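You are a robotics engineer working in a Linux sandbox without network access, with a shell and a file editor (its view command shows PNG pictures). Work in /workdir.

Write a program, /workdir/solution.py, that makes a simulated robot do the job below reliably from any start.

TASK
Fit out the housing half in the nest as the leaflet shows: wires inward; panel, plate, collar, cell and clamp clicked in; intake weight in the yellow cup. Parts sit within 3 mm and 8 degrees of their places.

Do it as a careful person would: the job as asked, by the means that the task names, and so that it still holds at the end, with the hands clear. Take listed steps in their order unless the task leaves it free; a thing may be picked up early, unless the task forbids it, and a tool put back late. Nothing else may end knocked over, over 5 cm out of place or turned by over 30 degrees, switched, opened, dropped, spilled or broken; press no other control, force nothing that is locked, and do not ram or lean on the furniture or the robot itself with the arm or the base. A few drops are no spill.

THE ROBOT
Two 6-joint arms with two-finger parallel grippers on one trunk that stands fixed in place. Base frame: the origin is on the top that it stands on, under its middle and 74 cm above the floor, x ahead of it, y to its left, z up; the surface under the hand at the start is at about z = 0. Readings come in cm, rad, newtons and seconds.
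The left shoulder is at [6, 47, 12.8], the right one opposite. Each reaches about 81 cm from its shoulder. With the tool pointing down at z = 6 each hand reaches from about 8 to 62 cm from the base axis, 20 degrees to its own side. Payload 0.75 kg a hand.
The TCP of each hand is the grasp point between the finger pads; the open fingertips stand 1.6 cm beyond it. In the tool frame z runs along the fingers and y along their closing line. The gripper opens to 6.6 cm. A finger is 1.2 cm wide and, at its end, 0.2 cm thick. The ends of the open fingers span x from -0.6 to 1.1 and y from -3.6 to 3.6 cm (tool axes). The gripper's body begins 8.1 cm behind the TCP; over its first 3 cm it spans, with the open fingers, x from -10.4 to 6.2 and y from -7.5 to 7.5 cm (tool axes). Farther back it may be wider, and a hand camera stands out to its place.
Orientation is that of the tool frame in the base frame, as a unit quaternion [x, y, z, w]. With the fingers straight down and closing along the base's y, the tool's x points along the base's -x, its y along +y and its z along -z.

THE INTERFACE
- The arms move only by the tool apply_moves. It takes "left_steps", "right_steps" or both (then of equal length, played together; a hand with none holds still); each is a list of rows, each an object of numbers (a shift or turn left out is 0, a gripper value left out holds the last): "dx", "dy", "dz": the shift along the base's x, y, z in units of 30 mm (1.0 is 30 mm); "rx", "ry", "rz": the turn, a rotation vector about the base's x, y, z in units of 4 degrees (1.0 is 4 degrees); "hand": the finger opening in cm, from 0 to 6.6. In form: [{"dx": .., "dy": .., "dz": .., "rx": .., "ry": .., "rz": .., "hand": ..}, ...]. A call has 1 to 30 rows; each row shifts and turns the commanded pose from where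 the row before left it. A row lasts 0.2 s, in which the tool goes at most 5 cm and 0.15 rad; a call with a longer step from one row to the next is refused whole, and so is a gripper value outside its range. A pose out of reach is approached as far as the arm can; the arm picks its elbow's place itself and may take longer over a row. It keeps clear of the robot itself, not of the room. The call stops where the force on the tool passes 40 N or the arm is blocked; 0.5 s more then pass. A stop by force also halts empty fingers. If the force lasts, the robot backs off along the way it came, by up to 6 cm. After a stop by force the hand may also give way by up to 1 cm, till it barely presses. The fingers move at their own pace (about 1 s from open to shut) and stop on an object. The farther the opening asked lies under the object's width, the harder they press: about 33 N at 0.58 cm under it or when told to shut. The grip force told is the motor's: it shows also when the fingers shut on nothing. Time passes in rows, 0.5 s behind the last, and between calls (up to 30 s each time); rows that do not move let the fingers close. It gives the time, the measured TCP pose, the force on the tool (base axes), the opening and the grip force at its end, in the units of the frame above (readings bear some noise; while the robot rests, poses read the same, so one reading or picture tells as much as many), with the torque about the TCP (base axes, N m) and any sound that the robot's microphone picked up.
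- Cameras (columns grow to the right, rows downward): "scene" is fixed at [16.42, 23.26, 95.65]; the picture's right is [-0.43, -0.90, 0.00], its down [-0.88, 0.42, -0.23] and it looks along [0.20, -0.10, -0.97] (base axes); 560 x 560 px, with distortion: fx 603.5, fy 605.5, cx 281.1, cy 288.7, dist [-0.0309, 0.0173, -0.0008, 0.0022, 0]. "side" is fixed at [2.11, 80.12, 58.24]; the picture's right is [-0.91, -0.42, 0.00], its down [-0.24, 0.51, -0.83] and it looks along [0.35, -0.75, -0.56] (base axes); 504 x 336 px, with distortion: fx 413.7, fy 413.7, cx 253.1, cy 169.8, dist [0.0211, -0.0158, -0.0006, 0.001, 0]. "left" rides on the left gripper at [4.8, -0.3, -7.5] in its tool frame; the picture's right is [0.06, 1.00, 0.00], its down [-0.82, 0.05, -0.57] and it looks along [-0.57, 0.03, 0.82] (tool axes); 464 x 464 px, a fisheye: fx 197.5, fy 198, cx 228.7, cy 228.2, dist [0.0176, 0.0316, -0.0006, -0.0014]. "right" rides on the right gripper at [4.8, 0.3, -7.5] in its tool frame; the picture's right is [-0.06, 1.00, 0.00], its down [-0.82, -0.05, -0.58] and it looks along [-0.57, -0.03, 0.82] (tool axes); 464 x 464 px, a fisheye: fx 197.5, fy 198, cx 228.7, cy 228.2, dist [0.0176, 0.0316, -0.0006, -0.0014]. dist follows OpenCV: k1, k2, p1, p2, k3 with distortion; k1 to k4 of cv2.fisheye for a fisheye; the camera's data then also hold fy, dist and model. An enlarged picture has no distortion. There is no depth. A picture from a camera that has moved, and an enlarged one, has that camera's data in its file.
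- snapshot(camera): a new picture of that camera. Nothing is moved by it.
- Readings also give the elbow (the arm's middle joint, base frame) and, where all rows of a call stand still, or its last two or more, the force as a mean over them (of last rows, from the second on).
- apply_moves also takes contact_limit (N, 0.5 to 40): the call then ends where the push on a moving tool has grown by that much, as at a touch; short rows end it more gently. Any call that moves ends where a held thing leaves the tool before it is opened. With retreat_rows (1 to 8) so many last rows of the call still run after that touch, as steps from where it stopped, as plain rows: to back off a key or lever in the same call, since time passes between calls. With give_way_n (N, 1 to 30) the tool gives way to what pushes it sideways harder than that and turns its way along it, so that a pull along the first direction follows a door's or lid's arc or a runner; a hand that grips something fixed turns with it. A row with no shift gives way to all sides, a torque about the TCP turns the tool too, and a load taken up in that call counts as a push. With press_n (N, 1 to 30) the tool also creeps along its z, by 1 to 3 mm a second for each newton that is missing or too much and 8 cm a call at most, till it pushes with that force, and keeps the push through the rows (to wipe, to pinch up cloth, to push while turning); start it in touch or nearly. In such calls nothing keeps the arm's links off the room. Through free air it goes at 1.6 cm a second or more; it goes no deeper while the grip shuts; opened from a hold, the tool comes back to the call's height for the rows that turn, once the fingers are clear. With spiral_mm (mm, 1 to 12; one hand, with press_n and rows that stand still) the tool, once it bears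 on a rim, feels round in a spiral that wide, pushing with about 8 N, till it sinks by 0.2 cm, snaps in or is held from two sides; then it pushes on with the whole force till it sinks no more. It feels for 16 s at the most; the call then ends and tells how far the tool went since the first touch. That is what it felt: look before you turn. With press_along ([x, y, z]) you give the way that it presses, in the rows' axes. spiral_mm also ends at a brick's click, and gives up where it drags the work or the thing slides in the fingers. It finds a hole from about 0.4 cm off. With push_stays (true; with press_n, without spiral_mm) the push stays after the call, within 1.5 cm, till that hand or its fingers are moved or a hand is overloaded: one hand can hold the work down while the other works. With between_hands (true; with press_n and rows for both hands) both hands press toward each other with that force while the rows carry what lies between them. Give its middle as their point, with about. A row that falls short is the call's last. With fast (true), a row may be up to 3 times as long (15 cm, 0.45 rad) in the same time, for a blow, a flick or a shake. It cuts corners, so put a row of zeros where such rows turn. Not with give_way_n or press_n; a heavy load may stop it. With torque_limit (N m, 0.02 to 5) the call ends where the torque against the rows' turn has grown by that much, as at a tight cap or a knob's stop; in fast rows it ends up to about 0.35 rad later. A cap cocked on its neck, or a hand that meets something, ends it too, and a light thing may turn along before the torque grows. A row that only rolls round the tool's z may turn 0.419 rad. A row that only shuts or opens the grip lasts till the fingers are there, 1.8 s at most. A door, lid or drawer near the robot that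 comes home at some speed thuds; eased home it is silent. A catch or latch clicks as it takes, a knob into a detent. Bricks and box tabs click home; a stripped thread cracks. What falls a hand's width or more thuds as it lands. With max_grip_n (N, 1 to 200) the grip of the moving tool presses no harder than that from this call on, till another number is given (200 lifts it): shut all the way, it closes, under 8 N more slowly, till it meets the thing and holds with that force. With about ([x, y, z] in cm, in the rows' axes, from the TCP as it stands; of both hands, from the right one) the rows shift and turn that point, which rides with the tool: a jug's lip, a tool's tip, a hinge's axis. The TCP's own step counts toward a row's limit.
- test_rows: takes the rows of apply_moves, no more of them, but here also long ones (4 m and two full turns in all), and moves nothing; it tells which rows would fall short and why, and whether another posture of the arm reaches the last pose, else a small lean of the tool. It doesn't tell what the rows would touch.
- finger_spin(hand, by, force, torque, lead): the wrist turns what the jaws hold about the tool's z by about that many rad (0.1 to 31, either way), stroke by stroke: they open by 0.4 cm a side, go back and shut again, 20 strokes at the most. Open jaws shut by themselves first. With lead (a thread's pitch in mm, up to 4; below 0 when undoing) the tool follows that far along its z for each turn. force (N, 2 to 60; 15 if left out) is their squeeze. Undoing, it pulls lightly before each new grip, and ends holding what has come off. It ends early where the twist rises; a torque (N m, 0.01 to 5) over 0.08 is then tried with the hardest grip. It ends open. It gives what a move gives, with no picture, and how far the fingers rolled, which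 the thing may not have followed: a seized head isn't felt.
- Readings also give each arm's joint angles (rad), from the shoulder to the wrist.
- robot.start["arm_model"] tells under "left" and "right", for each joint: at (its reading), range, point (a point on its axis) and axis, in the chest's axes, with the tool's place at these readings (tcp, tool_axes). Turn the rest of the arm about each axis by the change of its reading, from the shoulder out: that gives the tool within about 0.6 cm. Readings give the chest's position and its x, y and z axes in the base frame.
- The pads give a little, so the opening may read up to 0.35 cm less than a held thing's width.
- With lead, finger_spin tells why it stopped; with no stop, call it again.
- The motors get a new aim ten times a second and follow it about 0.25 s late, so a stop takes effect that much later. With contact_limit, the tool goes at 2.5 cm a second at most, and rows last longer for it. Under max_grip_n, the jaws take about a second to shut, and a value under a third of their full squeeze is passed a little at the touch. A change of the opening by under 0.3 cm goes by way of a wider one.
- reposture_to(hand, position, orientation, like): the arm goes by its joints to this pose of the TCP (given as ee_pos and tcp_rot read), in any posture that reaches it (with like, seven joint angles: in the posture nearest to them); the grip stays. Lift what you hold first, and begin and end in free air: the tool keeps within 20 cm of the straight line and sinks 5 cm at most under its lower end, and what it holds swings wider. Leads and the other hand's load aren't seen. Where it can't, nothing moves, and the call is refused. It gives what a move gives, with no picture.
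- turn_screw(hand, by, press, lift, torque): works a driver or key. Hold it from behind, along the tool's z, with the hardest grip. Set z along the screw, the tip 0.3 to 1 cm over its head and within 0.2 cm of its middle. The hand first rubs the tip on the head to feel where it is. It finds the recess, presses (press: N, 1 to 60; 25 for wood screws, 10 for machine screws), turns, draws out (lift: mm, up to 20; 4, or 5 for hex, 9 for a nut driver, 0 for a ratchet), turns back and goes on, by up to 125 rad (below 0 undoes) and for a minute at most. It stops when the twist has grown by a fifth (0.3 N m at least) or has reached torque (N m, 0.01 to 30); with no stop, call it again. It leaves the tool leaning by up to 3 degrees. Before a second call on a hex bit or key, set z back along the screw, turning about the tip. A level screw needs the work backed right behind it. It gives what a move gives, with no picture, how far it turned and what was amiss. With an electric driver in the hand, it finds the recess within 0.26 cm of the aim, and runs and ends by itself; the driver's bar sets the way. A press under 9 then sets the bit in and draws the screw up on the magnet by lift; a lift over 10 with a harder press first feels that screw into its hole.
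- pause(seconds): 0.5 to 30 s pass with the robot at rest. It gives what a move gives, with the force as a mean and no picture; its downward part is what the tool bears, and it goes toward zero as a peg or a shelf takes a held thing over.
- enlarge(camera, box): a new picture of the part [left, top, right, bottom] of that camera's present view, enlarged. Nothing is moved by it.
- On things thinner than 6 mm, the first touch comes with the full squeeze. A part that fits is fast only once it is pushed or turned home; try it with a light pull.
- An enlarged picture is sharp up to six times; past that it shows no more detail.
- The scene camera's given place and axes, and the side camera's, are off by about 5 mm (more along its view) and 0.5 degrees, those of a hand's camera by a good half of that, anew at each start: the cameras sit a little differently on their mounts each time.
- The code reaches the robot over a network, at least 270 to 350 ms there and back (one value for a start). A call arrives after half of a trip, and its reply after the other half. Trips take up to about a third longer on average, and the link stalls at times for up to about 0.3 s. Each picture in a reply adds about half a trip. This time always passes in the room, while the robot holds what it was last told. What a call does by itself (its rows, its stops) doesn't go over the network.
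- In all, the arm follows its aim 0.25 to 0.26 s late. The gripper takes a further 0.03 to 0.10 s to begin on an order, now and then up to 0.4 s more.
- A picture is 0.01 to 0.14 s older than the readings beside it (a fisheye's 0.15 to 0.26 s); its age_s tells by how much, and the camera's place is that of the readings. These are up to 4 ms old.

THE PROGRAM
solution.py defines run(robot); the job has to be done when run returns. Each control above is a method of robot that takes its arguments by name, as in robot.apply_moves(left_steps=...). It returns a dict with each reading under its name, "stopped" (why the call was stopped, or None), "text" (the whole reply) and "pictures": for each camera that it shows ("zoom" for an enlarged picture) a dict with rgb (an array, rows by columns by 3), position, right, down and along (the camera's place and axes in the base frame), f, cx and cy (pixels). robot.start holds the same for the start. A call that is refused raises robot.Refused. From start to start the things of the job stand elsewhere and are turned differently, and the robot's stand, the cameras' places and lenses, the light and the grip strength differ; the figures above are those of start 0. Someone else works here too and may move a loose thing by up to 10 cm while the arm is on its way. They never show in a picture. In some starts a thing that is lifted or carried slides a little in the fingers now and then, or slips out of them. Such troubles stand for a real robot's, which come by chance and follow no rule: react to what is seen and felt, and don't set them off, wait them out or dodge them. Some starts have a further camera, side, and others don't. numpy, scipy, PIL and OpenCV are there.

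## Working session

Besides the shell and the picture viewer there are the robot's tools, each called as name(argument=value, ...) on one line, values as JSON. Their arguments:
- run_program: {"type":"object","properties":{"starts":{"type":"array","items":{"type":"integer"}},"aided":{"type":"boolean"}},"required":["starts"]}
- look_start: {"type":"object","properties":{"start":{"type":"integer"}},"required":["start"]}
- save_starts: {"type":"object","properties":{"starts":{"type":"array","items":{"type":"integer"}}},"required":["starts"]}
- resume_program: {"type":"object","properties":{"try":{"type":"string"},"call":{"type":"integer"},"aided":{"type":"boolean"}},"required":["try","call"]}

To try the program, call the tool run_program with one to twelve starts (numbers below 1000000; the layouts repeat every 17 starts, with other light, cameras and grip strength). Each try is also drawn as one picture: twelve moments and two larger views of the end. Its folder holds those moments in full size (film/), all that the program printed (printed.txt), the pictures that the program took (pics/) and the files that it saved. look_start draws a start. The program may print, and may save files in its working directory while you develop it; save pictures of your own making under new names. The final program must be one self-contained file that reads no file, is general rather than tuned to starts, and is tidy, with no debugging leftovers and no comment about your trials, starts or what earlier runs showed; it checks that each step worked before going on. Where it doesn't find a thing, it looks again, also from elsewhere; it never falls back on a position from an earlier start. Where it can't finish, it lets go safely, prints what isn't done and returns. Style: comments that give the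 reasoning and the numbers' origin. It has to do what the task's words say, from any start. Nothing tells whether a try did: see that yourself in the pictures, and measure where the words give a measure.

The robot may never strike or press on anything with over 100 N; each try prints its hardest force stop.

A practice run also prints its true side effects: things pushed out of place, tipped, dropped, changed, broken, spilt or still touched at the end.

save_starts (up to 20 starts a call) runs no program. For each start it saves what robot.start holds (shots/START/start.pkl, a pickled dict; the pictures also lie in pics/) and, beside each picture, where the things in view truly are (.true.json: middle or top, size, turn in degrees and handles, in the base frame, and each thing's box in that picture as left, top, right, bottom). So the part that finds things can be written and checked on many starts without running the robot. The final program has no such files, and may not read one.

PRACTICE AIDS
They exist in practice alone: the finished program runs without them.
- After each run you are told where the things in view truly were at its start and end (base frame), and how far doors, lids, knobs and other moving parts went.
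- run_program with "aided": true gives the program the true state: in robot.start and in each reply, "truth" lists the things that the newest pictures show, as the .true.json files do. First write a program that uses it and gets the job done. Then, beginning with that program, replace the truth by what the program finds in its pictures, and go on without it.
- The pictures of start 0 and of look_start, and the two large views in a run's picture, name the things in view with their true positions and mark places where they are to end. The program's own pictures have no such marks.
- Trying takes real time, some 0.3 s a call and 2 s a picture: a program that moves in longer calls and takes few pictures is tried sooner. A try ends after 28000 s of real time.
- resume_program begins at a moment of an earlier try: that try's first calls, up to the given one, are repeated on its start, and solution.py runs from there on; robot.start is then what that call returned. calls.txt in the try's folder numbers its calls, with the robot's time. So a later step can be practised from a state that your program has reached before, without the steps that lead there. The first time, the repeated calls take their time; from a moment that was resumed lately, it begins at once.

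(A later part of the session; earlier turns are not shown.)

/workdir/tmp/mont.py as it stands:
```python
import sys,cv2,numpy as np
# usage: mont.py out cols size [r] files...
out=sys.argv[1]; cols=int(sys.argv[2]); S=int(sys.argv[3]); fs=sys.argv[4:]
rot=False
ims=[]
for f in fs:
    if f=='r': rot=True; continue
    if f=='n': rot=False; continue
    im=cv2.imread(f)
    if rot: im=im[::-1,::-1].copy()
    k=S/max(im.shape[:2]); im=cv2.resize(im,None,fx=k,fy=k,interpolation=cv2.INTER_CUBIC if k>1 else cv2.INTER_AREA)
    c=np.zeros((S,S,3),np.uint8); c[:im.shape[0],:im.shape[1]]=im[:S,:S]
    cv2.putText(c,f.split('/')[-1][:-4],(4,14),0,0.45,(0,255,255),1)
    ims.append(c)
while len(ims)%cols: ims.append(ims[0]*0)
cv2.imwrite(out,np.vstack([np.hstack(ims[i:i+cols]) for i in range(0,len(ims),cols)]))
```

```bash
cd /workdir; P=runs/003_start1/pics; ls $P | grep png | tr '\n' ' '; F=($(ls $P/*zoom.png)); python3 tmp/mont.py tmp/m.png 3 560 ${F[@]:1:6}; python3 tmp/mont.py tmp/m2.png 3 560 ${F[@]:7:3};  python3 tmp/mont.py tmp/m3.png 3 504 ${F[@]:10:9}
```

```text
000_left.png 000_right.png 000_scene.png 000_side.png 004_scene.png 005_zoom.png 006_zoom.png 007_zoom.png 008_zoom.png 009_zoom.png 010_zoom.png 011_zoom.png 012_zoom.png 013_zoom.png 014_zoom.png 015_side.png 017_zoom.png 018_zoom.png 019_zoom.png 020_zoom.png 021_zoom.png 022_zoom.png 023_zoom.png 024_zoom.png 025_zoom.png 
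```

View /workdir/tmp/m.png

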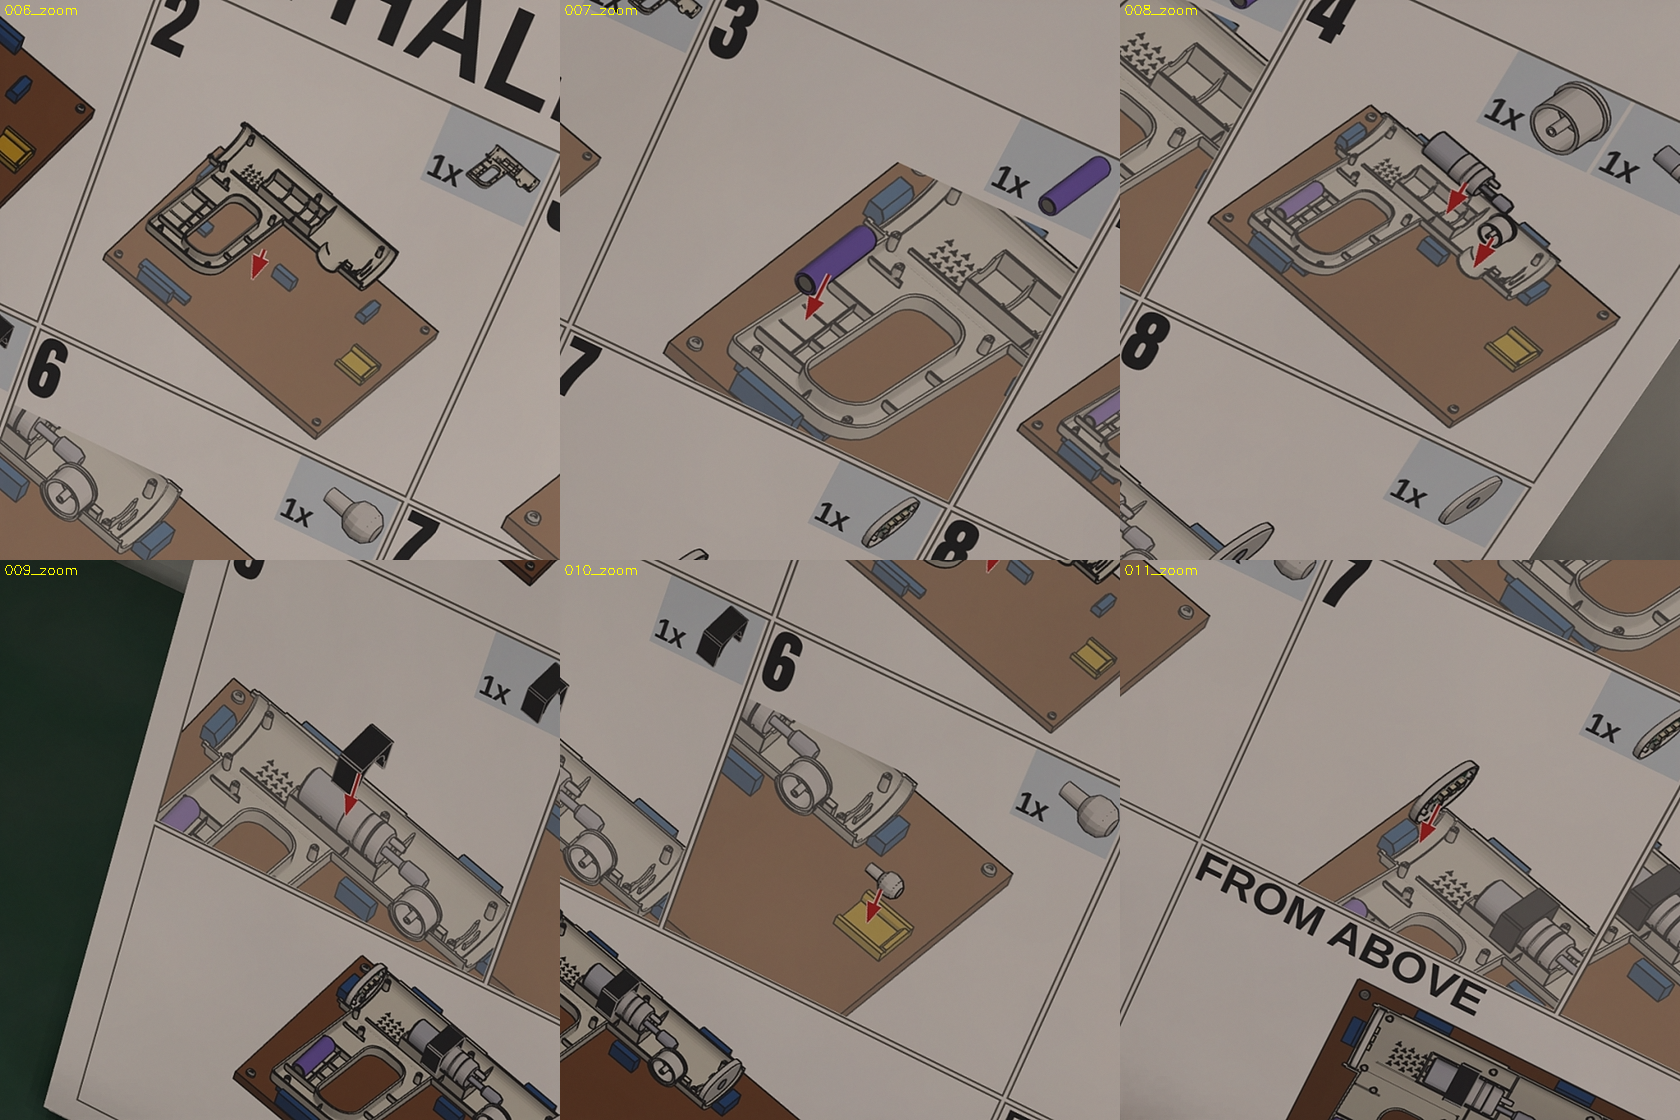

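View /workdir/tmp/m2.png

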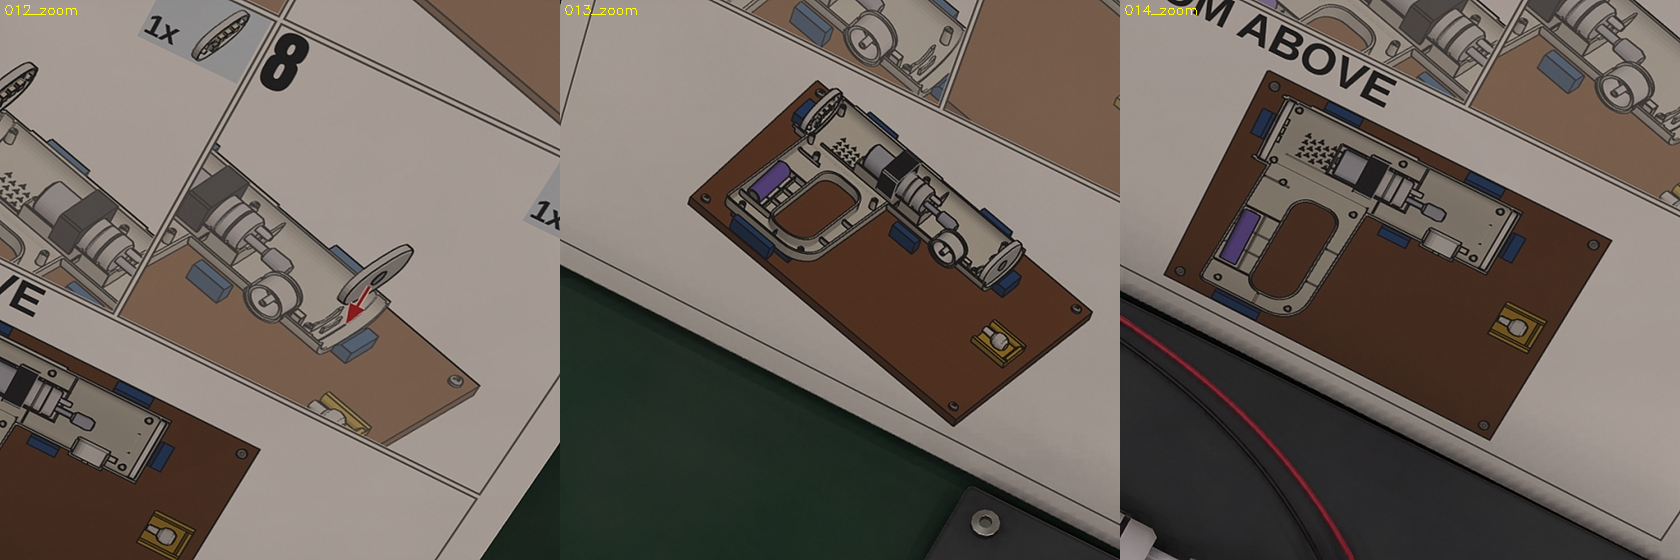

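View /workdir/tmp/m3.png

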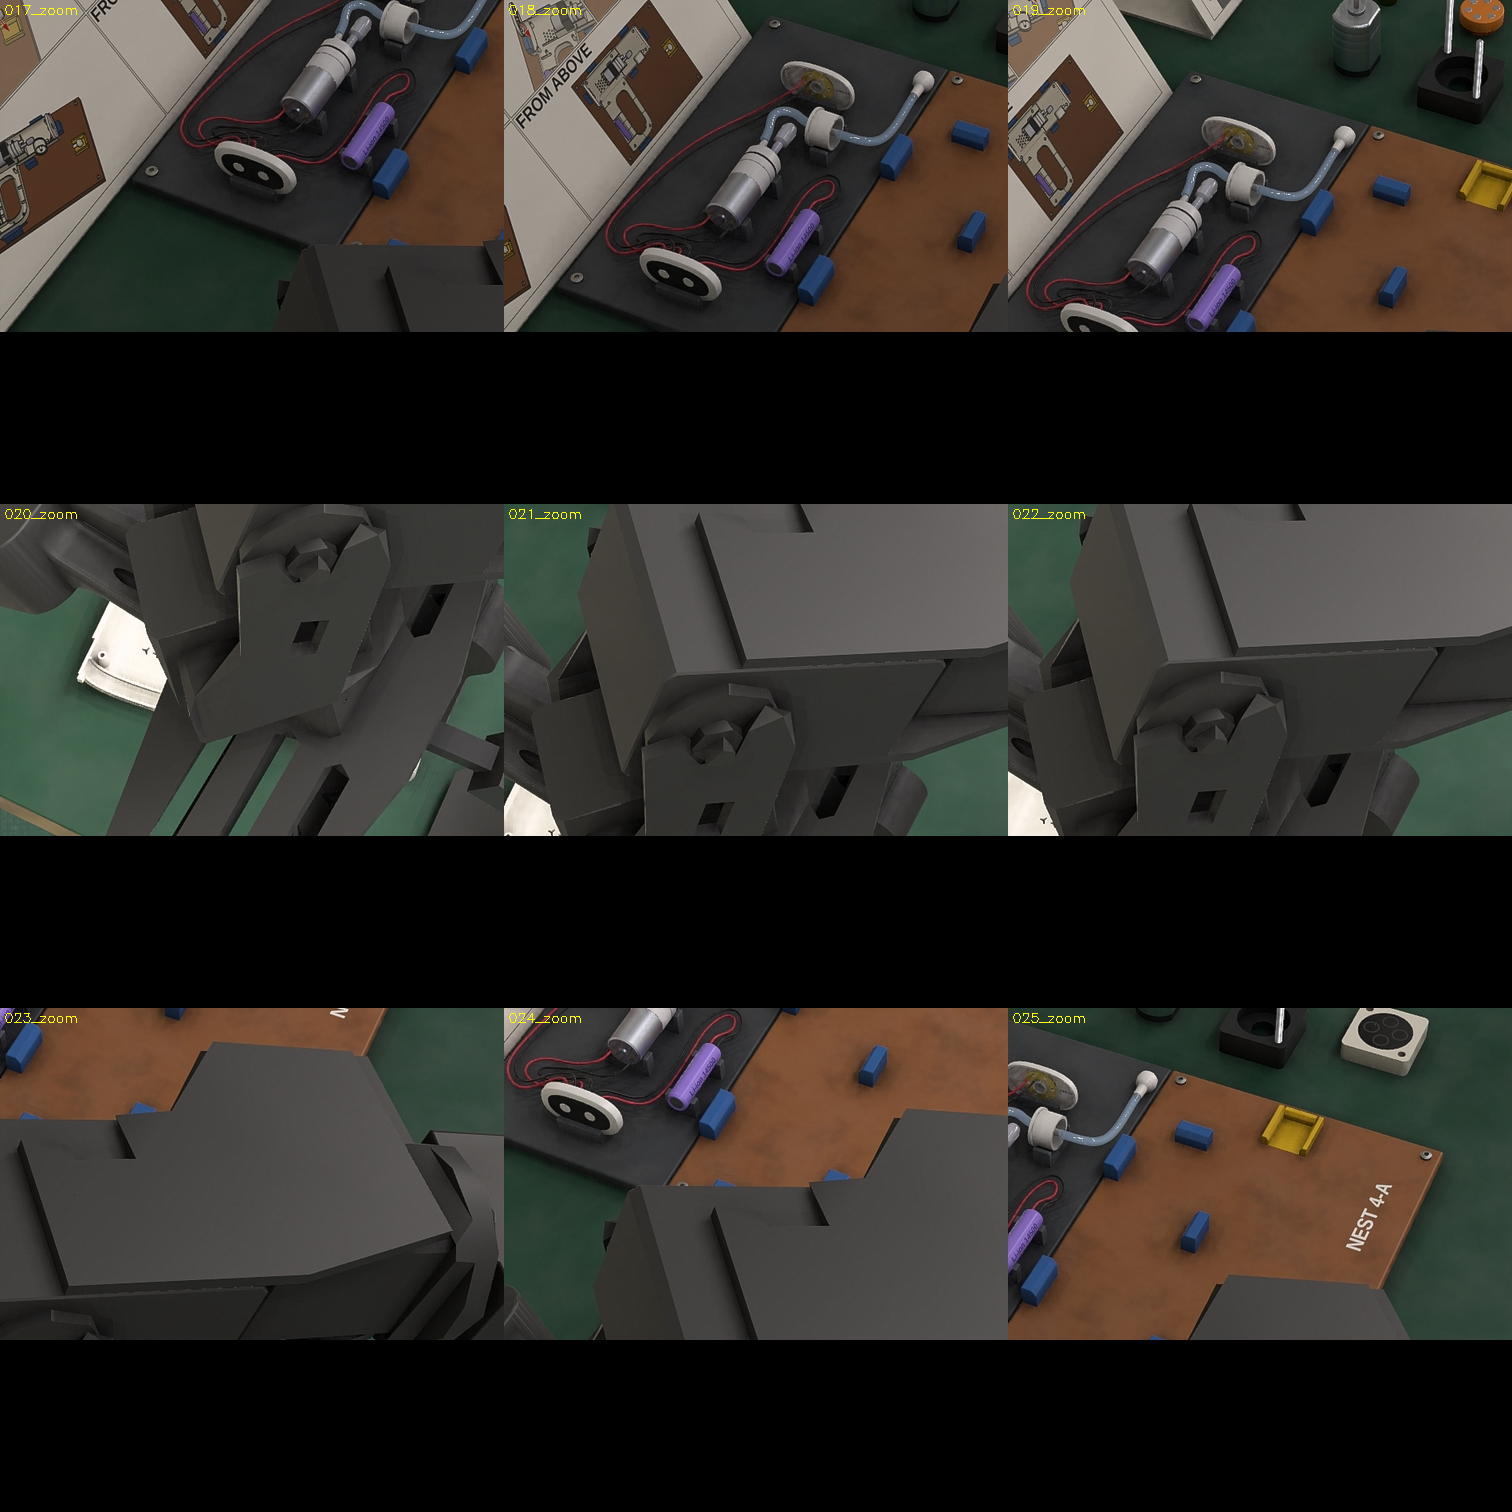

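```bash
cd /workdir; mkdir -p dev
cat > dev/probe_lib.py <<'E'
import numpy as np, cv2, json, pickle
from scipy.spatial.transform import Rotation as Rot
D=Rot.from_quat([0,1,0,0])
def rows_for(d,rv,n):
    return [dict(zip(['dx','dy','dz','rx','ry','rz'],[*(np.array(d)/3/n),*(np.degrees(rv)/4/n)])) for _ in range(n)]
def goto(robot, st, hand, p, R=None):
    p0=np.array(st[hand+'_ee_pos']); R0=Rot.from_quat(st[hand+'_tcp_rot'])
    R=R or R0
    d=np.array(p)-p0; rv=(R*R0.inv()).as_rotvec()
    n=min(int(max(np.linalg.norm(d)/2.5,np.linalg.norm(rv)/0.1,2))+1,29)
    r=robot.apply_moves(**{hand+'_steps':rows_for(d,rv,n)+[{}]})
    print(hand,np.round(p,1),r[hand+'_ee_pos'],r['stopped'])
    return r
def proj(c,P):
    d=np.array(P,float)-c['position']; v=np.array([d@c['right'],d@c['down'],d@c['along']])
    if c.get('model')=='fisheye':
        r=np.hypot(v[0],v[1]); th=np.arctan2(r,v[2]); k=c['dist']
        t=th*(1+k[0]*th**2+k[1]*th**4+k[2]*th**6+k[3]*th**8)
        return np.array([c['cx']+c['f']*t*v[0]/r,c['cy']+c['fy']*t*v[1]/r])
    return np.array([c['cx']+c['f']*v[0]/v[2],c['cy']+c['f']*v[1]/v[2]])
def zoom(robot,cam,c,P,half):
    u=proj(c,P); H,W=c['rgb'].shape[:2]
    u=np.clip(u,half,[W-half,H-half])
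    return robot.enlarge(camera=cam,box=[int(u[0]-half),int(u[1]-half),int(u[0]+half),int(u[1]+half)])
def view_pose(P,az,el,dist):
    """camera looks at P from elevation el, heading az (0 = looking along +x); P appears 12 deg off the axis, away from fingers"""
    a,e=np.radians([az,el])
    d=np.array([np.cos(a)*np.cos(e),np.sin(a)*np.cos(e),-np.sin(e)])
    C=np.array(P)-dist*d
    pitch=(90-el)-35+15
    R=Rot.from_euler('z',az,degrees=True)*Rot.from_euler('y',-pitch,degrees=True)*D
    return C-R.apply([4.8,0,-7.5]),R
E
cat dev/probe_lib.py > solution.py; cat >> solution.py <<'E'
def run(robot):
    st=robot.start
    st=goto(robot,st,'right',[25,-30,30],D)
    st=goto(robot,st,'left',[30,14,12],D)
    def show(tag,r): print(tag,r['t'],r['left_ee_pos'],np.round(np.degrees((Rot.from_quat(r['left_tcp_rot'])*D.inv()).as_rotvec()),2),r['left_ft_force'],r['left_joint angles'])
    for i in range(3): show('zero',robot.apply_moves(left_steps=[{}]))
    show('pause',robot.pause(seconds=3))
    for ax in ('dx','dy','dz'):
        for s in [1]*6+[-1]*12+[1]*6:
            show(f'{ax} {s}',robot.apply_moves(left_steps=[{ax:s*0.1/3}]))
    def look(hand,P,az,el,dist,targets):
        nonlocal st
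        p,R=view_pose(P,az,el,dist)
        st=goto(robot,st,hand,p,R)
        c=robot.snapshot(camera=hand)['pictures'][hand]
        for Q,h in targets: zoom(robot,hand,c,Q,h)
    st=robot.pause(seconds=0.5)
    look('left',[13.1,17.2,1.3],-115,45,22,[([13.1,17.2,1.3],45)])
    look('left',[46.7,19.4,3],-70,45,22,[([46.7,19.4,3],45),([46.7,9.7,3],55)])
    look('left',[46.7,9.7,3],0,40,22,[([46.7,19.4,3],45),([46.7,9.7,3],55),([44.3,3,3],55),([41.7,13.8,2.5],45)])
    look('left',[33,33,1],-100,45,24,[([35,43,1],50),([34,35,1],50),([32,26,1],50),([24,39,1],50)])
    look('left',[33,33,1],-10,45,24,[([35,43,1],50),([34,35,1],50),([32,26,1],50),([24,39,1],50)])
E
```

```text
(no output)
```

run_program(starts=[4], aided=true)

```text
start 4: the program ran to its end; ended at 123 s after 104 calls; force stops 0; side effects: none; picture: runs/004_start4/film.png
truly, at the start (base frame, cm): bare housing half middle [28.2, 35.2, 0.8], turned -101.0 degrees; leaded pump middle [46.7, 9.7, 3.0], turned -90.0 degrees; piped intake weight middle [40.7, -3.6, 1.7], turned 90.0 degrees; leaded switch panel middle [46.7, 19.4, 3.0], turned -90.0 degrees; leaded lamp plate middle [46.7, 0.5, 3.0], turned -90.0 degrees; leaded battery cell middle [41.7, 13.8, 2.5], turned -180.0 degrees; piped bottle collar middle [44.3, 4.2, 3.0], turned -90.0 degrees; pump clamp middle [13.1, 17.2, 1.3], turned -115.0 degrees; short intake tube middle [41.2, 1.4, 2.0]; crank case middle [35.5, -13.5, 3.6], turned -90.0 degrees; large motor middle [44.0, -13.5, 3.2], turned -90.0 degrees; short feed tube middle [46.9, 5.0, 3.3]; diaphragm holder middle [27.0, -16.5, 0.7], turned -90.0 degrees; wobble plate middle [37.0, -21.5, 0.9], turned -90.0 degrees; black cell wire middle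 [43.6, 11.7, 1.7]; red cell wire middle [43.4, 12.2, 1.7]
truly, at the end (base frame, cm): bare housing half middle [28.2, 35.2, 0.8], turned -101.0 degrees; leaded pump middle [46.7, 9.7, 3.0], turned -90.0 degrees; piped intake weight middle [40.7, -3.6, 1.7], turned 90.0 degrees; leaded switch panel middle [46.7, 19.4, 3.0], turned -90.0 degrees; leaded lamp plate middle [46.7, 0.5, 3.0], turned -90.0 degrees; leaded battery cell middle [41.7, 13.8, 2.5], turned -180.0 degrees; piped bottle collar middle [44.3, 4.2, 3.0], turned -90.0 degrees; pump clamp middle [13.1, 17.2, 1.3], turned -115.0 degrees; red cell wire middle [43.4, 12.2, 1.7]; black cell wire middle [43.6, 11.7, 1.7]; black motor wire middle [48.7, 16.5, 2.2]; diaphragm holder middle [27.0, -16.5, 0.7], turned -90.0 degrees; wobble plate middle [37.0, -21.5, 0.9], turned -90.0 degrees; red motor wire middle [49.8, 16.6, 2.0]; crank case middle [35.5, -13.5, 3.6], turned -90.0 degrees; brass cam middle [45.0, -21.5, 0.6], turned -90.0 degrees
944]
dz 1 71.0 [29.76, 14.22, 11.89] [ 0.92  0.11 -0.34] [-2.0, 3.6, -6.5] [0.948, 0.213, 0.0, 1.663, -0.007, 1.279, 0.944]
dz -1 72.0 [29.77, 14.21, 11.92] [ 0.8   0.   -0.34] [0.0, 0.6, -2.6] [0.948, 0.213, 0.0, 1.662, -0.007, 1.279, 0.944]
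dz -1 73.0 [29.8, 14.19, 11.94] [ 0.8   0.   -0.34] [2.5, -4.2, -0.9] [0.948, 0.211, 0.0, 1.662, -0.007, 1.279, 0.944]
dz -1 74.1 [29.83, 14.13, 11.93] [ 0.69 -0.11 -0.34] [2.1, -4.8, 1.4] [0.948, 0.211, 0.0, 1.662, -0.007, 1.278, 0.944]
dz -1 75.2 [29.86, 14.11, 11.93] [ 0.57 -0.23 -0.34] [2.2, -3.2, 1.0] [0.948, 0.211, 0.0, 1.662, -0.007, 1.274, 0.944]
dz -1 76.3 [29.93, 14.05, 11.91] [ 0.23 -0.34 -0.34] [5.2, -7.8, 3.2] [0.946, 0.211, 0.0, 1.663, -0.007, 1.269, 0.944]
dz -1 77.3 [29.93, 14.06, 11.9] [ 0.23 -0.34 -0.34] [4.9, -7.5, 2.5] [0.946, 0.211, 0.0, 1.665, -0.007, 1.267, 0.944]
dz -1 78.4 [29.86, 14.12, 11.75] [ 0.23 -0.34 -0.34] [4.7, -8.1, 2.8] [0.946, 0.211, 0.0, 1.67, -0.007, 1.262, 0.944]
dz -1 79.5 [29.87, 14.12, 11.73] [ 0.34 -0.34 -0.23] [3.7, -5.7, 2.6] [0.946, 0.211, 0.0, 1.67, -0.007, 1.26, 0.944]
dz -1 80.6 [29.85, 14.15, 11.65] [ 0.34 -0.34 -0.23] [5.7, -8.0, 3.3] [0.946, 0.211, 0.0, 1.674, -0.007, 1.258, 0.944]
dz -1 81.7 [29.88, 14.12, 11.61] [ 0.23 -0.34 -0.23] [4.6, -5.3, 3.4] [0.946, 0.211, 0.0, 1.676, -0.007, 1.255, 0.944]
dz -1 82.7 [29.89, 14.11, 11.57] [ 0.11 -0.46 -0.23] [3.8, -5.9, 3.8] [0.946, 0.211, 0.0, 1.677, -0.007, 1.251, 0.944]
dz -1 83.7 [29.88, 14.12, 11.56] [ 0.23 -0.46 -0.23] [4.1, -5.3, 3.5] [0.946, 0.211, 0.0, 1.677, -0.007, 1.251, 0.944]
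dz 1 84.8 [29.88, 14.13, 11.54] [ 0.23 -0.34 -0.23] [3.0, -4.7, 2.7] [0.946, 0.211, 0.0, 1.679, -0.007, 1.251, 0.944]
dz 1 85.9 [29.87, 14.14, 11.53] [ 0.23 -0.34 -0.23] [1.5, -3.9, 0.5] [0.946, 0.211, 0.0, 1.679, -0.007, 1.251, 0.944]
dz 1 86.9 [29.87, 14.14, 11.53] [ 0.23 -0.34 -0.23] [1.8, -2.2, -2.1] [0.946, 0.211, 0.0, 1.679, -0.007, 1.251, 0.944]
dz 1 88.0 [29.83, 14.2, 11.54] [ 0.34 -0.34 -0.23] [0.9, -1.4, -2.8] [0.946, 0.211, 0.0, 1.679, -0.007, 1.253, 0.944]
dz 1 89.0 [29.79, 14.26, 11.53] [ 0.46 -0.23 -0.23] [-2.3, 2.3, -3.4] [0.946, 0.209, 0.0, 1.679, -0.007, 1.258, 0.944]
dz 1 90.0 [29.76, 14.3, 11.55] [ 0.57 -0.11 -0.23] [-0.7, 1.0, -5.0] [0.946, 0.209, 0.0, 1.679, -0.007, 1.262, 0.944]
left [16.5 24.5 12.1] [16.75, 24.2, 12.8] None
left [44.  27.  13.8] [43.36, 27.06, 13.35] None
left [37.8  9.7 13. ] [38.05, 9.76, 12.75] None
left [34.6 42.3 13.2] [34.38, 42.07, 13.86] None
left [23.7 34.6 13.2] [24.03, 34.94, 13.35] None
```

```bash
cd /workdir; head -58 runs/004_start4/printed.txt | cut -c1-150; P=runs/004_start4/pics; F=($(ls $P/*zoom.png)); echo ${#F[@]}; python3 tmp/mont.py tmp/m.png 4 464 r ${F[@]:0:7}; python3 tmp/mont.py tmp/m2.png 4 464 r ${F[@]:7:8}
```

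```text
right [ 25 -30  30] [25.34, -29.74, 30.89] None
left [30 14 12] [29.87, 14.28, 12.16] None
zero 7.2 [29.86, 14.29, 12.13] [-0.34 -0.57 -0.34] [0.8, -1.6, 6.1] [0.944, 0.195, 0.0, 1.679, -0.005, 1.257, 0.939]
zero 8.4 [29.86, 14.3, 12.12] [-0.23 -0.57 -0.34] [0.8, -0.9, 5.3] [0.944, 0.195, 0.0, 1.679, -0.005, 1.257, 0.939]
zero 9.4 [29.86, 14.31, 12.1] [-0.23 -0.57 -0.34] [1.0, -0.9, 4.5] [0.944, 0.195, 0.0, 1.681, -0.005, 1.257, 0.939]
pause 13.3 [29.86, 14.32, 12.03] [-0.11 -0.57 -0.34] [1.0, -0.3, 3.4] [0.944, 0.197, 0.0, 1.682, -0.007, 1.257, 0.939]
dx 1 14.3 [29.85, 14.32, 11.98] [-0.11 -0.46 -0.34] [-3.5, 5.2, 0.0] [0.944, 0.197, 0.0, 1.682, -0.007, 1.257, 0.939]
dx 1 15.5 [29.81, 14.36, 11.94] [ 0.11 -0.34 -0.34] [-6.8, 9.8, -3.3] [0.944, 0.199, 0.0, 1.681, -0.007, 1.258, 0.939]
dx 1 16.5 [29.95, 14.41, 11.87] [ 0.11 -0.34 -0.23] [-7.8, 10.2, -3.7] [0.941, 0.201, 0.0, 1.679, -0.007, 1.258, 0.937]
dx 1 17.5 [30.09, 14.36, 11.84] [ 0.11 -0.34 -0.23] [-7.6, 10.6, -2.6] [0.939, 0.204, 0.0, 1.676, -0.007, 1.258, 0.935]
dx 1 18.6 [30.12, 14.4, 11.86] [ 0.23 -0.34 -0.23] [-6.9, 10.4, -4.0] [0.937, 0.206, 0.0, 1.674, -0.007, 1.262, 0.934]
dx 1 19.6 [30.25, 14.43, 11.9] [ 0.11 -0.34 -0.23] [-7.6, 10.2, -3.1] [0.934, 0.206, 0.0, 1.672, -0.007, 1.262, 0.932]
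dx -1 20.9 [30.33, 14.37, 11.86] [ 0.11 -0.34 -0.23] [-8.6, 9.3, -2.5] [0.934, 0.209, 0.0, 1.669, -0.007, 1.262, 0.932]
dx -1 21.9 [30.32, 14.34, 11.87] [ 0.11 -0.34 -0.23] [-1.4, 3.4, 0.2] [0.934, 0.209, 0.0, 1.667, -0.007, 1.262, 0.932]
dx -1 23.0 [30.22, 14.26, 11.88] [ 0.11 -0.34 -0.23] [-0.9, 2.4, -2.3] [0.937, 0.209, 0.0, 1.667, -0.007, 1.262, 0.934]
dx -1 24.1 [30.12, 14.21, 11.9] [ 0.11 -0.34 -0.23] [-0.2, 0.2, 0.3] [0.941, 0.209, 0.0, 1.667, -0.007, 1.264, 0.937]
dx -1 25.2 [30.04, 14.15, 11.88] [ 0.11 -0.34 -0.23] [0.9, 0.4, 1.0] [0.942, 0.209, 0.0, 1.667, -0.007, 1.264, 0.939]
dx -1 26.2 [30.01, 14.13, 11.87] [ 0.11 -0.34 -0.23] [2.2, -2.6, 1.0] [0.944, 0.209, 0.0, 1.667, -0.007, 1.264, 0.941]
dx -1 27.3 [29.88, 14.07, 11.88] [ 0.23 -0.34 -0.34] [4.1, -4.9, 1.9] [0.946, 0.209, 0.0, 1.669, -0.007, 1.262, 0.944]
dx -1 28.4 [29.81, 14.11, 11.79] [ 0.34 -0.34 -0.23] [5.5, -8.0, 3.1] [0.948, 0.209, 0.0, 1.672, -0.007, 1.262, 0.944]
dx -1 29.4 [29.66, 14.11, 11.7] [ 0.46 -0.23 -0.23] [7.8, -8.3, 2.9] [0.949, 0.209, 0.0, 1.676, -0.007, 1.262, 0.948]
dx -1 30.6 [29.55, 14.16, 11.61] [ 0.57 -0.11 -0.23] [8.5, -11.2, 1.6] [0.953, 0.209, 0.0, 1.677, -0.007, 1.262, 0.949]
dx -1 31.6 [29.43, 14.11, 11.57] [ 0.57 -0.11 -0.23] [7.8, -10.9, 1.1] [0.955, 0.208, 0.0, 1.679, -0.007, 1.262, 0.953]
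dx -1 32.7 [29.32, 14.19, 11.48] [ 0.8   0.   -0.23] [9.3, -12.2, 1.2] [0.956, 0.208, 0.0, 1.684, -0.007, 1.262, 0.953]
dx 1 33.7 [29.31, 14.2, 11.49] [ 0.8   0.   -0.23] [3.8, -6.4, -1.7] [0.956, 0.208, 0.0, 1.684, -0.007, 1.262, 0.955]
dx 1 34.8 [29.31, 14.2, 11.5] [ 0.69  0.   -0.23] [3.3, -6.2, -2.1] [0.956, 0.208, 0.0, 1.684, -0.007, 1.262, 0.955]
dx 1 35.9 [29.38, 14.22, 11.52] [ 0.69  0.   -0.23] [0.1, -1.4, -1.9] [0.955, 0.208, 0.0, 1.684, -0.007, 1.262, 0.951]
dx 1 37.0 [29.41, 14.23, 11.54] [ 0.69  0.   -0.23] [-2.9, 4.0, -3.9] [0.953, 0.208, 0.0, 1.684, -0.007, 1.262, 0.951]
dx 1 38.1 [29.53, 14.28, 11.55] [ 0.69  0.   -0.23] [-3.8, 6.1, -3.4] [0.951, 0.208, 0.0, 1.682, -0.007, 1.262, 0.948]
dx 1 39.1 [29.63, 14.34, 11.6] [ 0.57 -0.11 -0.23] [-4.9, 6.4, -2.5] [0.948, 0.208, 0.0, 1.682, -0.007, 1.262, 0.946]
dy 1 40.2 [29.66, 14.31, 11.62] [ 0.57 -0.11 -0.23] [1.3, -3.4, 0.0] [0.948, 0.208, 0.0, 1.681, -0.007, 1.26, 0.944]
dy 1 41.2 [29.74, 14.34, 11.6] [ 0.46 -0.11 -0.23] [1.4, -3.9, 0.0] [0.946, 0.208, 0.0, 1.681, -0.007, 1.26, 0.942]
dy 1 42.3 [29.78, 14.37, 11.6] [ 0.46 -0.11 -0.23] [6.7, -10.4, 1.6] [0.944, 0.206, 0.0, 1.682, -0.007, 1.26, 0.942]
dy 1 43.4 [29.79, 14.41, 11.61] [ 0.57 -0.11 -0.23] [5.2, -9.2, 1.1] [0.944, 0.206, 0.0, 1.682, -0.007, 1.26, 0.941]
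dy 1 44.4 [29.87, 14.5, 11.58] [ 0.57 -0.11 -0.23] [8.1, -11.7, -0.4] [0.941, 0.206, 0.0, 1.684, -0.007, 1.26, 0.939]
dy 1 45.6 [29.9, 14.67, 11.49] [ 0.69  0.   -0.23] [8.8, -12.2, 0.8] [0.939, 0.206, 0.0, 1.688, -0.007, 1.26, 0.935]
dy -1 46.6 [29.89, 14.68, 11.5] [ 0.69  0.   -0.23] [5.7, -6.6, -1.7] [0.939, 0.204, 0.0, 1.688, -0.007, 1.26, 0.935]
dy -1 47.7 [29.89, 14.68, 11.51] [ 0.69  0.   -0.23] [4.2, -6.2, -1.9] [0.939, 0.204, 0.0, 1.688, -0.007, 1.26, 0.935]
dy -1 48.8 [29.88, 14.67, 11.52] [ 0.69  0.   -0.23] [-2.8, 3.6, -4.2] [0.939, 0.204, 0.0, 1.688, -0.007, 1.26, 0.935]
dy -1 49.9 [29.88, 14.56, 11.62] [ 0.57 -0.11 -0.23] [-3.9, 6.3, -4.5] [0.941, 0.204, 0.0, 1.686, -0.007, 1.26, 0.937]
dy -1 50.9 [29.88, 14.46, 11.69] [ 0.46 -0.23 -0.23] [-5.5, 7.3, -4.2] [0.941, 0.204, 0.0, 1.682, -0.007, 1.26, 0.939]
dy -1 52.0 [29.87, 14.35, 11.79] [ 0.34 -0.34 -0.34] [-6.9, 9.1, -3.3] [0.942, 0.204, 0.0, 1.679, -0.007, 1.26, 0.941]
dy -1 53.1 [29.88, 14.33, 11.81] [ 0.34 -0.34 -0.34] [-4.9, 9.0, -3.7] [0.942, 0.204, 0.0, 1.677, -0.007, 1.26, 0.941]
dy -1 54.1 [29.87, 14.26, 11.93] [ 0.23 -0.46 -0.34] [-6.6, 10.9, -3.1] [0.944, 0.204, 0.0, 1.674, -0.007, 1.264, 0.941]
dy -1 55.2 [29.79, 14.15, 11.97] [ 0.23 -0.46 -0.34] [-7.7, 10.4, -3.7] [0.948, 0.204, 0.0, 1.672, -0.007, 1.264, 0.944]
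dy -1 56.2 [29.72, 14.05, 11.95] [ 0.23 -0.46 -0.34] [-6.2, 10.9, -3.0] [0.951, 0.206, 0.0, 1.67, -0.007, 1.264, 0.948]
dy -1 57.3 [29.8, 13.93, 11.94] [ 0.11 -0.57 -0.34] [-7.2, 11.2, -3.9] [0.951, 0.209, 0.0, 1.665, -0.007, 1.264, 0.948]
dy -1 58.3 [29.89, 13.77, 12.04] [ 0.11 -0.57 -0.34] [-7.2, 11.6, -2.8] [0.951, 0.215, 0.0, 1.656, -0.007, 1.269, 0.948]
dy 1 59.4 [29.9, 13.76, 12.04] [ 0.11 -0.57 -0.34] [-4.1, 5.7, -0.6] [0.951, 0.215, 0.0, 1.655, -0.007, 1.269, 0.948]
dy 1 60.5 [29.9, 13.75, 12.04] [ 0.11 -0.57 -0.34] [0.1, -0.3, 1.9] [0.951, 0.215, 0.0, 1.655, -0.007, 1.269, 0.948]
dy 1 61.5 [29.9, 13.76, 12.03] [ 0.11 -0.57 -0.34] [3.7, -4.2, 3.2] [0.951, 0.215, 0.0, 1.656, -0.007, 1.269, 0.948]
dy 1 62.6 [29.88, 13.83, 11.97] [ 0.23 -0.46 -0.34] [4.4, -7.7, 3.5] [0.951, 0.215, 0.0, 1.658, -0.007, 1.269, 0.948]
dy 1 63.6 [29.83, 13.9, 11.88] [ 0.34 -0.34 -0.34] [4.1, -8.8, 3.5] [0.951, 0.215, 0.0, 1.662, -0.007, 1.269, 0.948]
dy 1 64.7 [29.78, 14.03, 11.73] [ 0.46 -0.23 -0.23] [6.9, -10.3, 3.0] [0.949, 0.215, 0.0, 1.667, -0.007, 1.267, 0.948]
dz 1 65.7 [29.77, 14.04, 11.73] [ 0.46 -0.23 -0.23] [3.5, -5.3, 0.0] [0.949, 0.215, 0.0, 1.667, -0.007, 1.267, 0.948]
dz 1 66.8 [29.81, 14.07, 11.73] [ 0.46 -0.23 -0.34] [3.9, -6.9, -1.7] [0.948, 0.213, 0.0, 1.667, -0.007, 1.267, 0.946]
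dz 1 67.8 [29.77, 14.14, 11.75] [ 0.69 -0.11 -0.23] [2.8, -3.1, -4.2] [0.948, 0.213, 0.0, 1.667, -0.007, 1.271, 0.946]
dz 1 68.9 [29.74, 14.2, 11.77] [ 0.8   0.   -0.23] [-0.6, -0.2, -6.1] [0.948, 0.213, 0.0, 1.667, -0.007, 1.274, 0.946]
15
```

View /workdir/tmp/m.png

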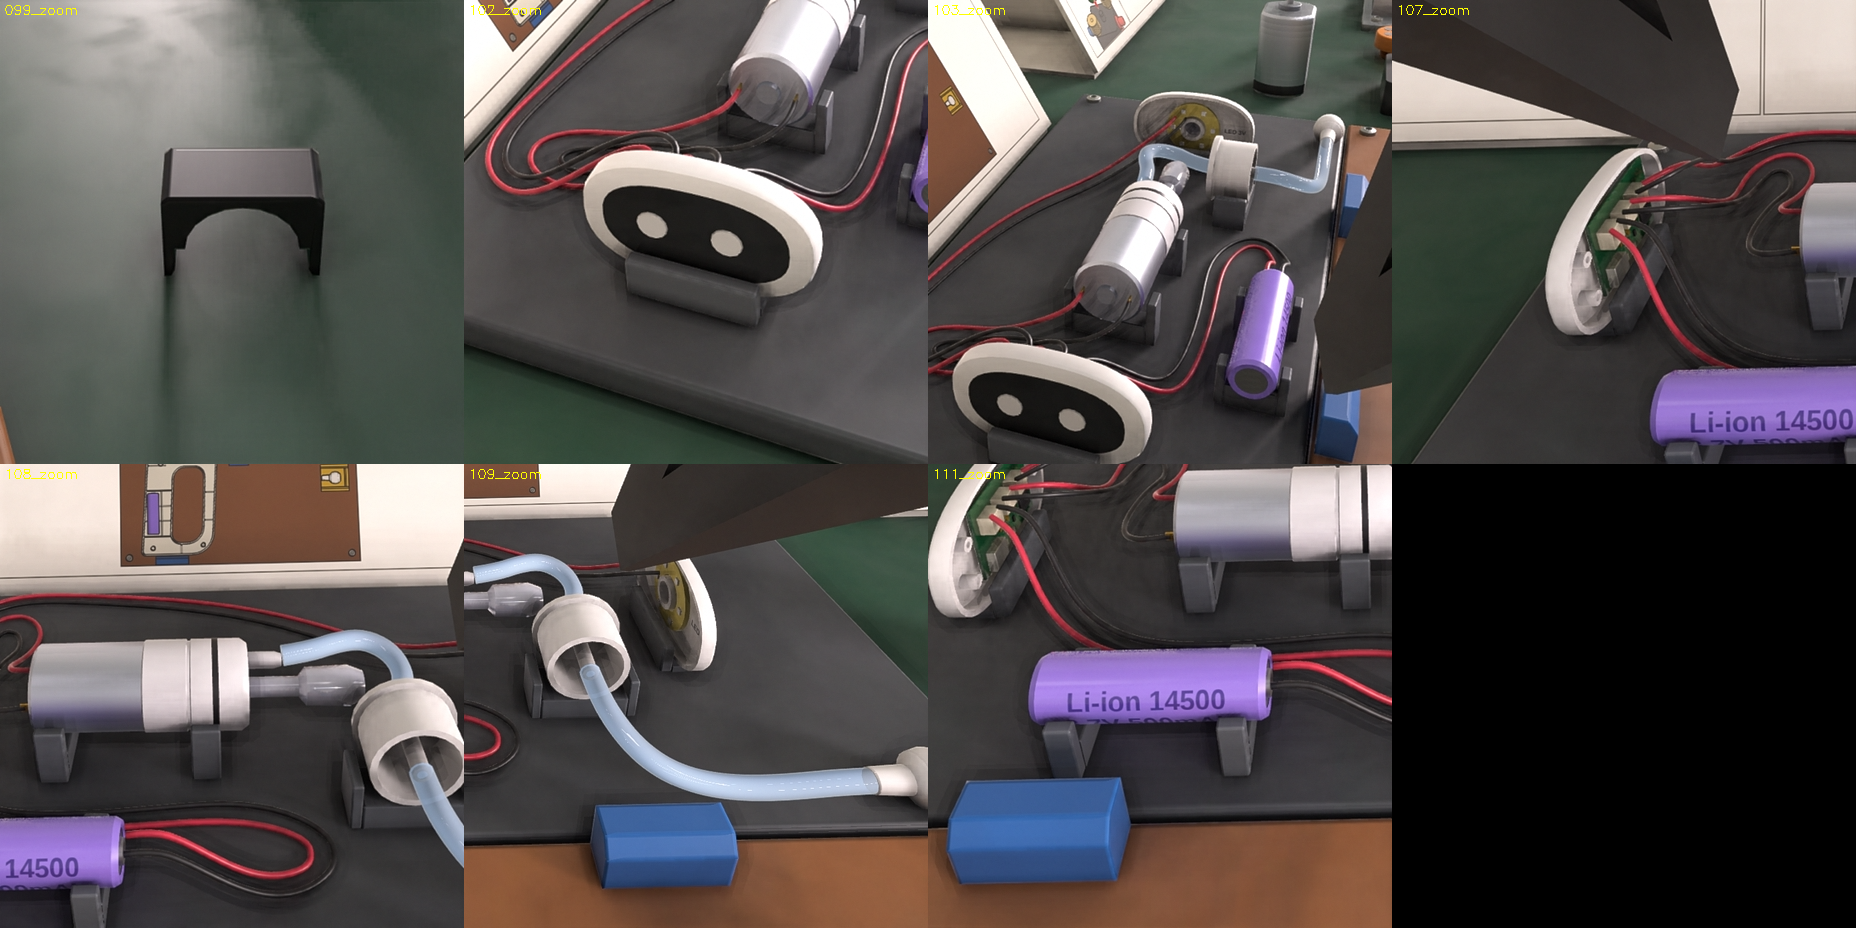

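View /workdir/tmp/m2.png

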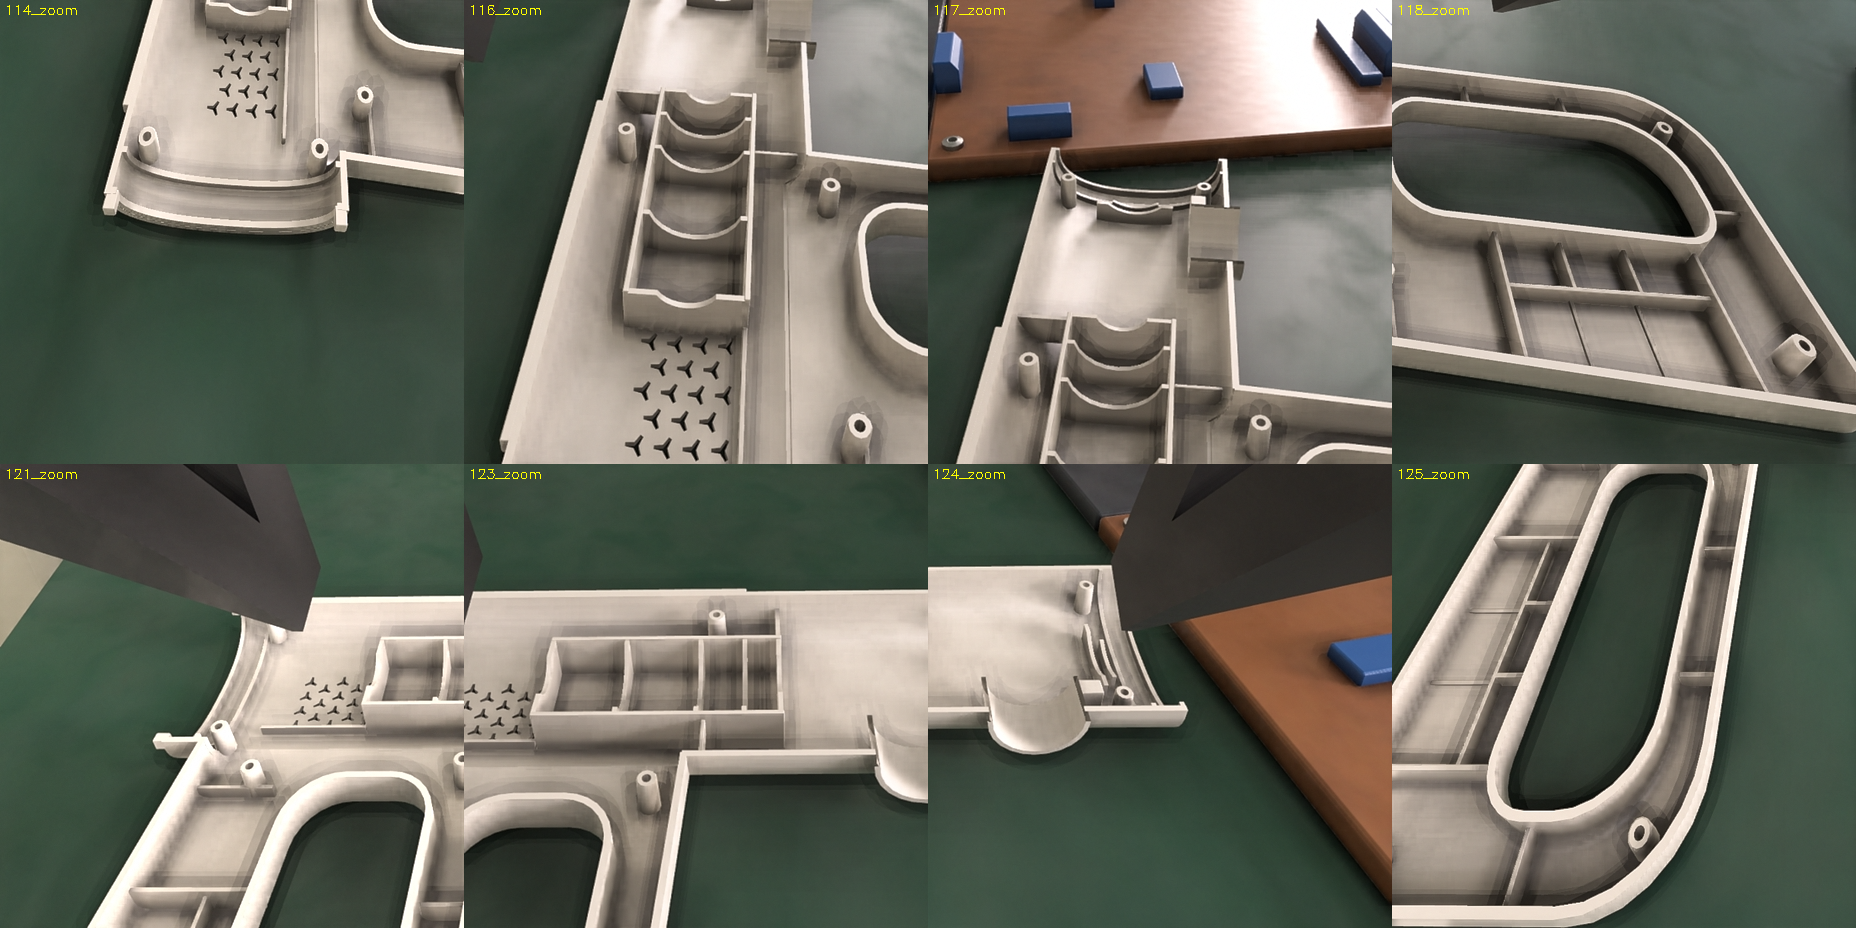

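```bash
cd /workdir; cat dev/probe_lib.py > solution.py; cat >> solution.py <<'E'
def run(robot):
    st=robot.start
    H=[t for t in st['truth'] if t['name']=='bare housing half'][0]
    K=[t for t in st['truth'] if t['name']=='pump clamp'][0]
    st=goto(robot,st,'right',[22,-32,30],D)
    st=goto(robot,st,'left',[16,64,30],Rot.from_euler('z',60,degrees=True)*D)
    c=robot.snapshot(camera='scene')['pictures']['scene']
    k=c['f']/np.linalg.norm(c['position']-[35,10,1])
    zoom(robot,'scene',c,[35,9,1],int(23*k))
    for x in (26,44):
        for y in (16,2): zoom(robot,'scene',c,[x,y,1],int(11*k))
    zoom(robot,'scene',c,H['centre'],int(13*k))
    zoom(robot,'scene',c,K['centre'],int(7*k))
    def look(hand,P,az,el,dist,half):
        nonlocal st
        p,R=view_pose(P,az,el,dist)
        st=goto(robot,st,hand,p,R)
        c=robot.snapshot(camera=hand)['pictures'][hand]
        if half: zoom(robot,hand,c,P,half)
    st=goto(robot,st,'left',[25,35,25],D)
    h=np.array(H['centre'])+[1,0,0]
    for az,el in ((0,70),(-90,60),(60,60),(-130,65)):
        look('left',h,az,el,27,85)
    look('left',[30,12,1],-60,60,27,95)
    look('left',[28,12,1],0,60,27,95)
    look('left',[45,12,1],0,60,22,85)
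    look('left',[45,12,1],-70,60,22,85)
    st=goto(robot,st,'left',[25,40,25],D)
    look('right',[30,6,1],70,60,27,95)
    look('right',[44,6,1],70,60,22,85)
    look('right',[44,6,1],0,70,22,85)
E
```

```text
(no output)
```

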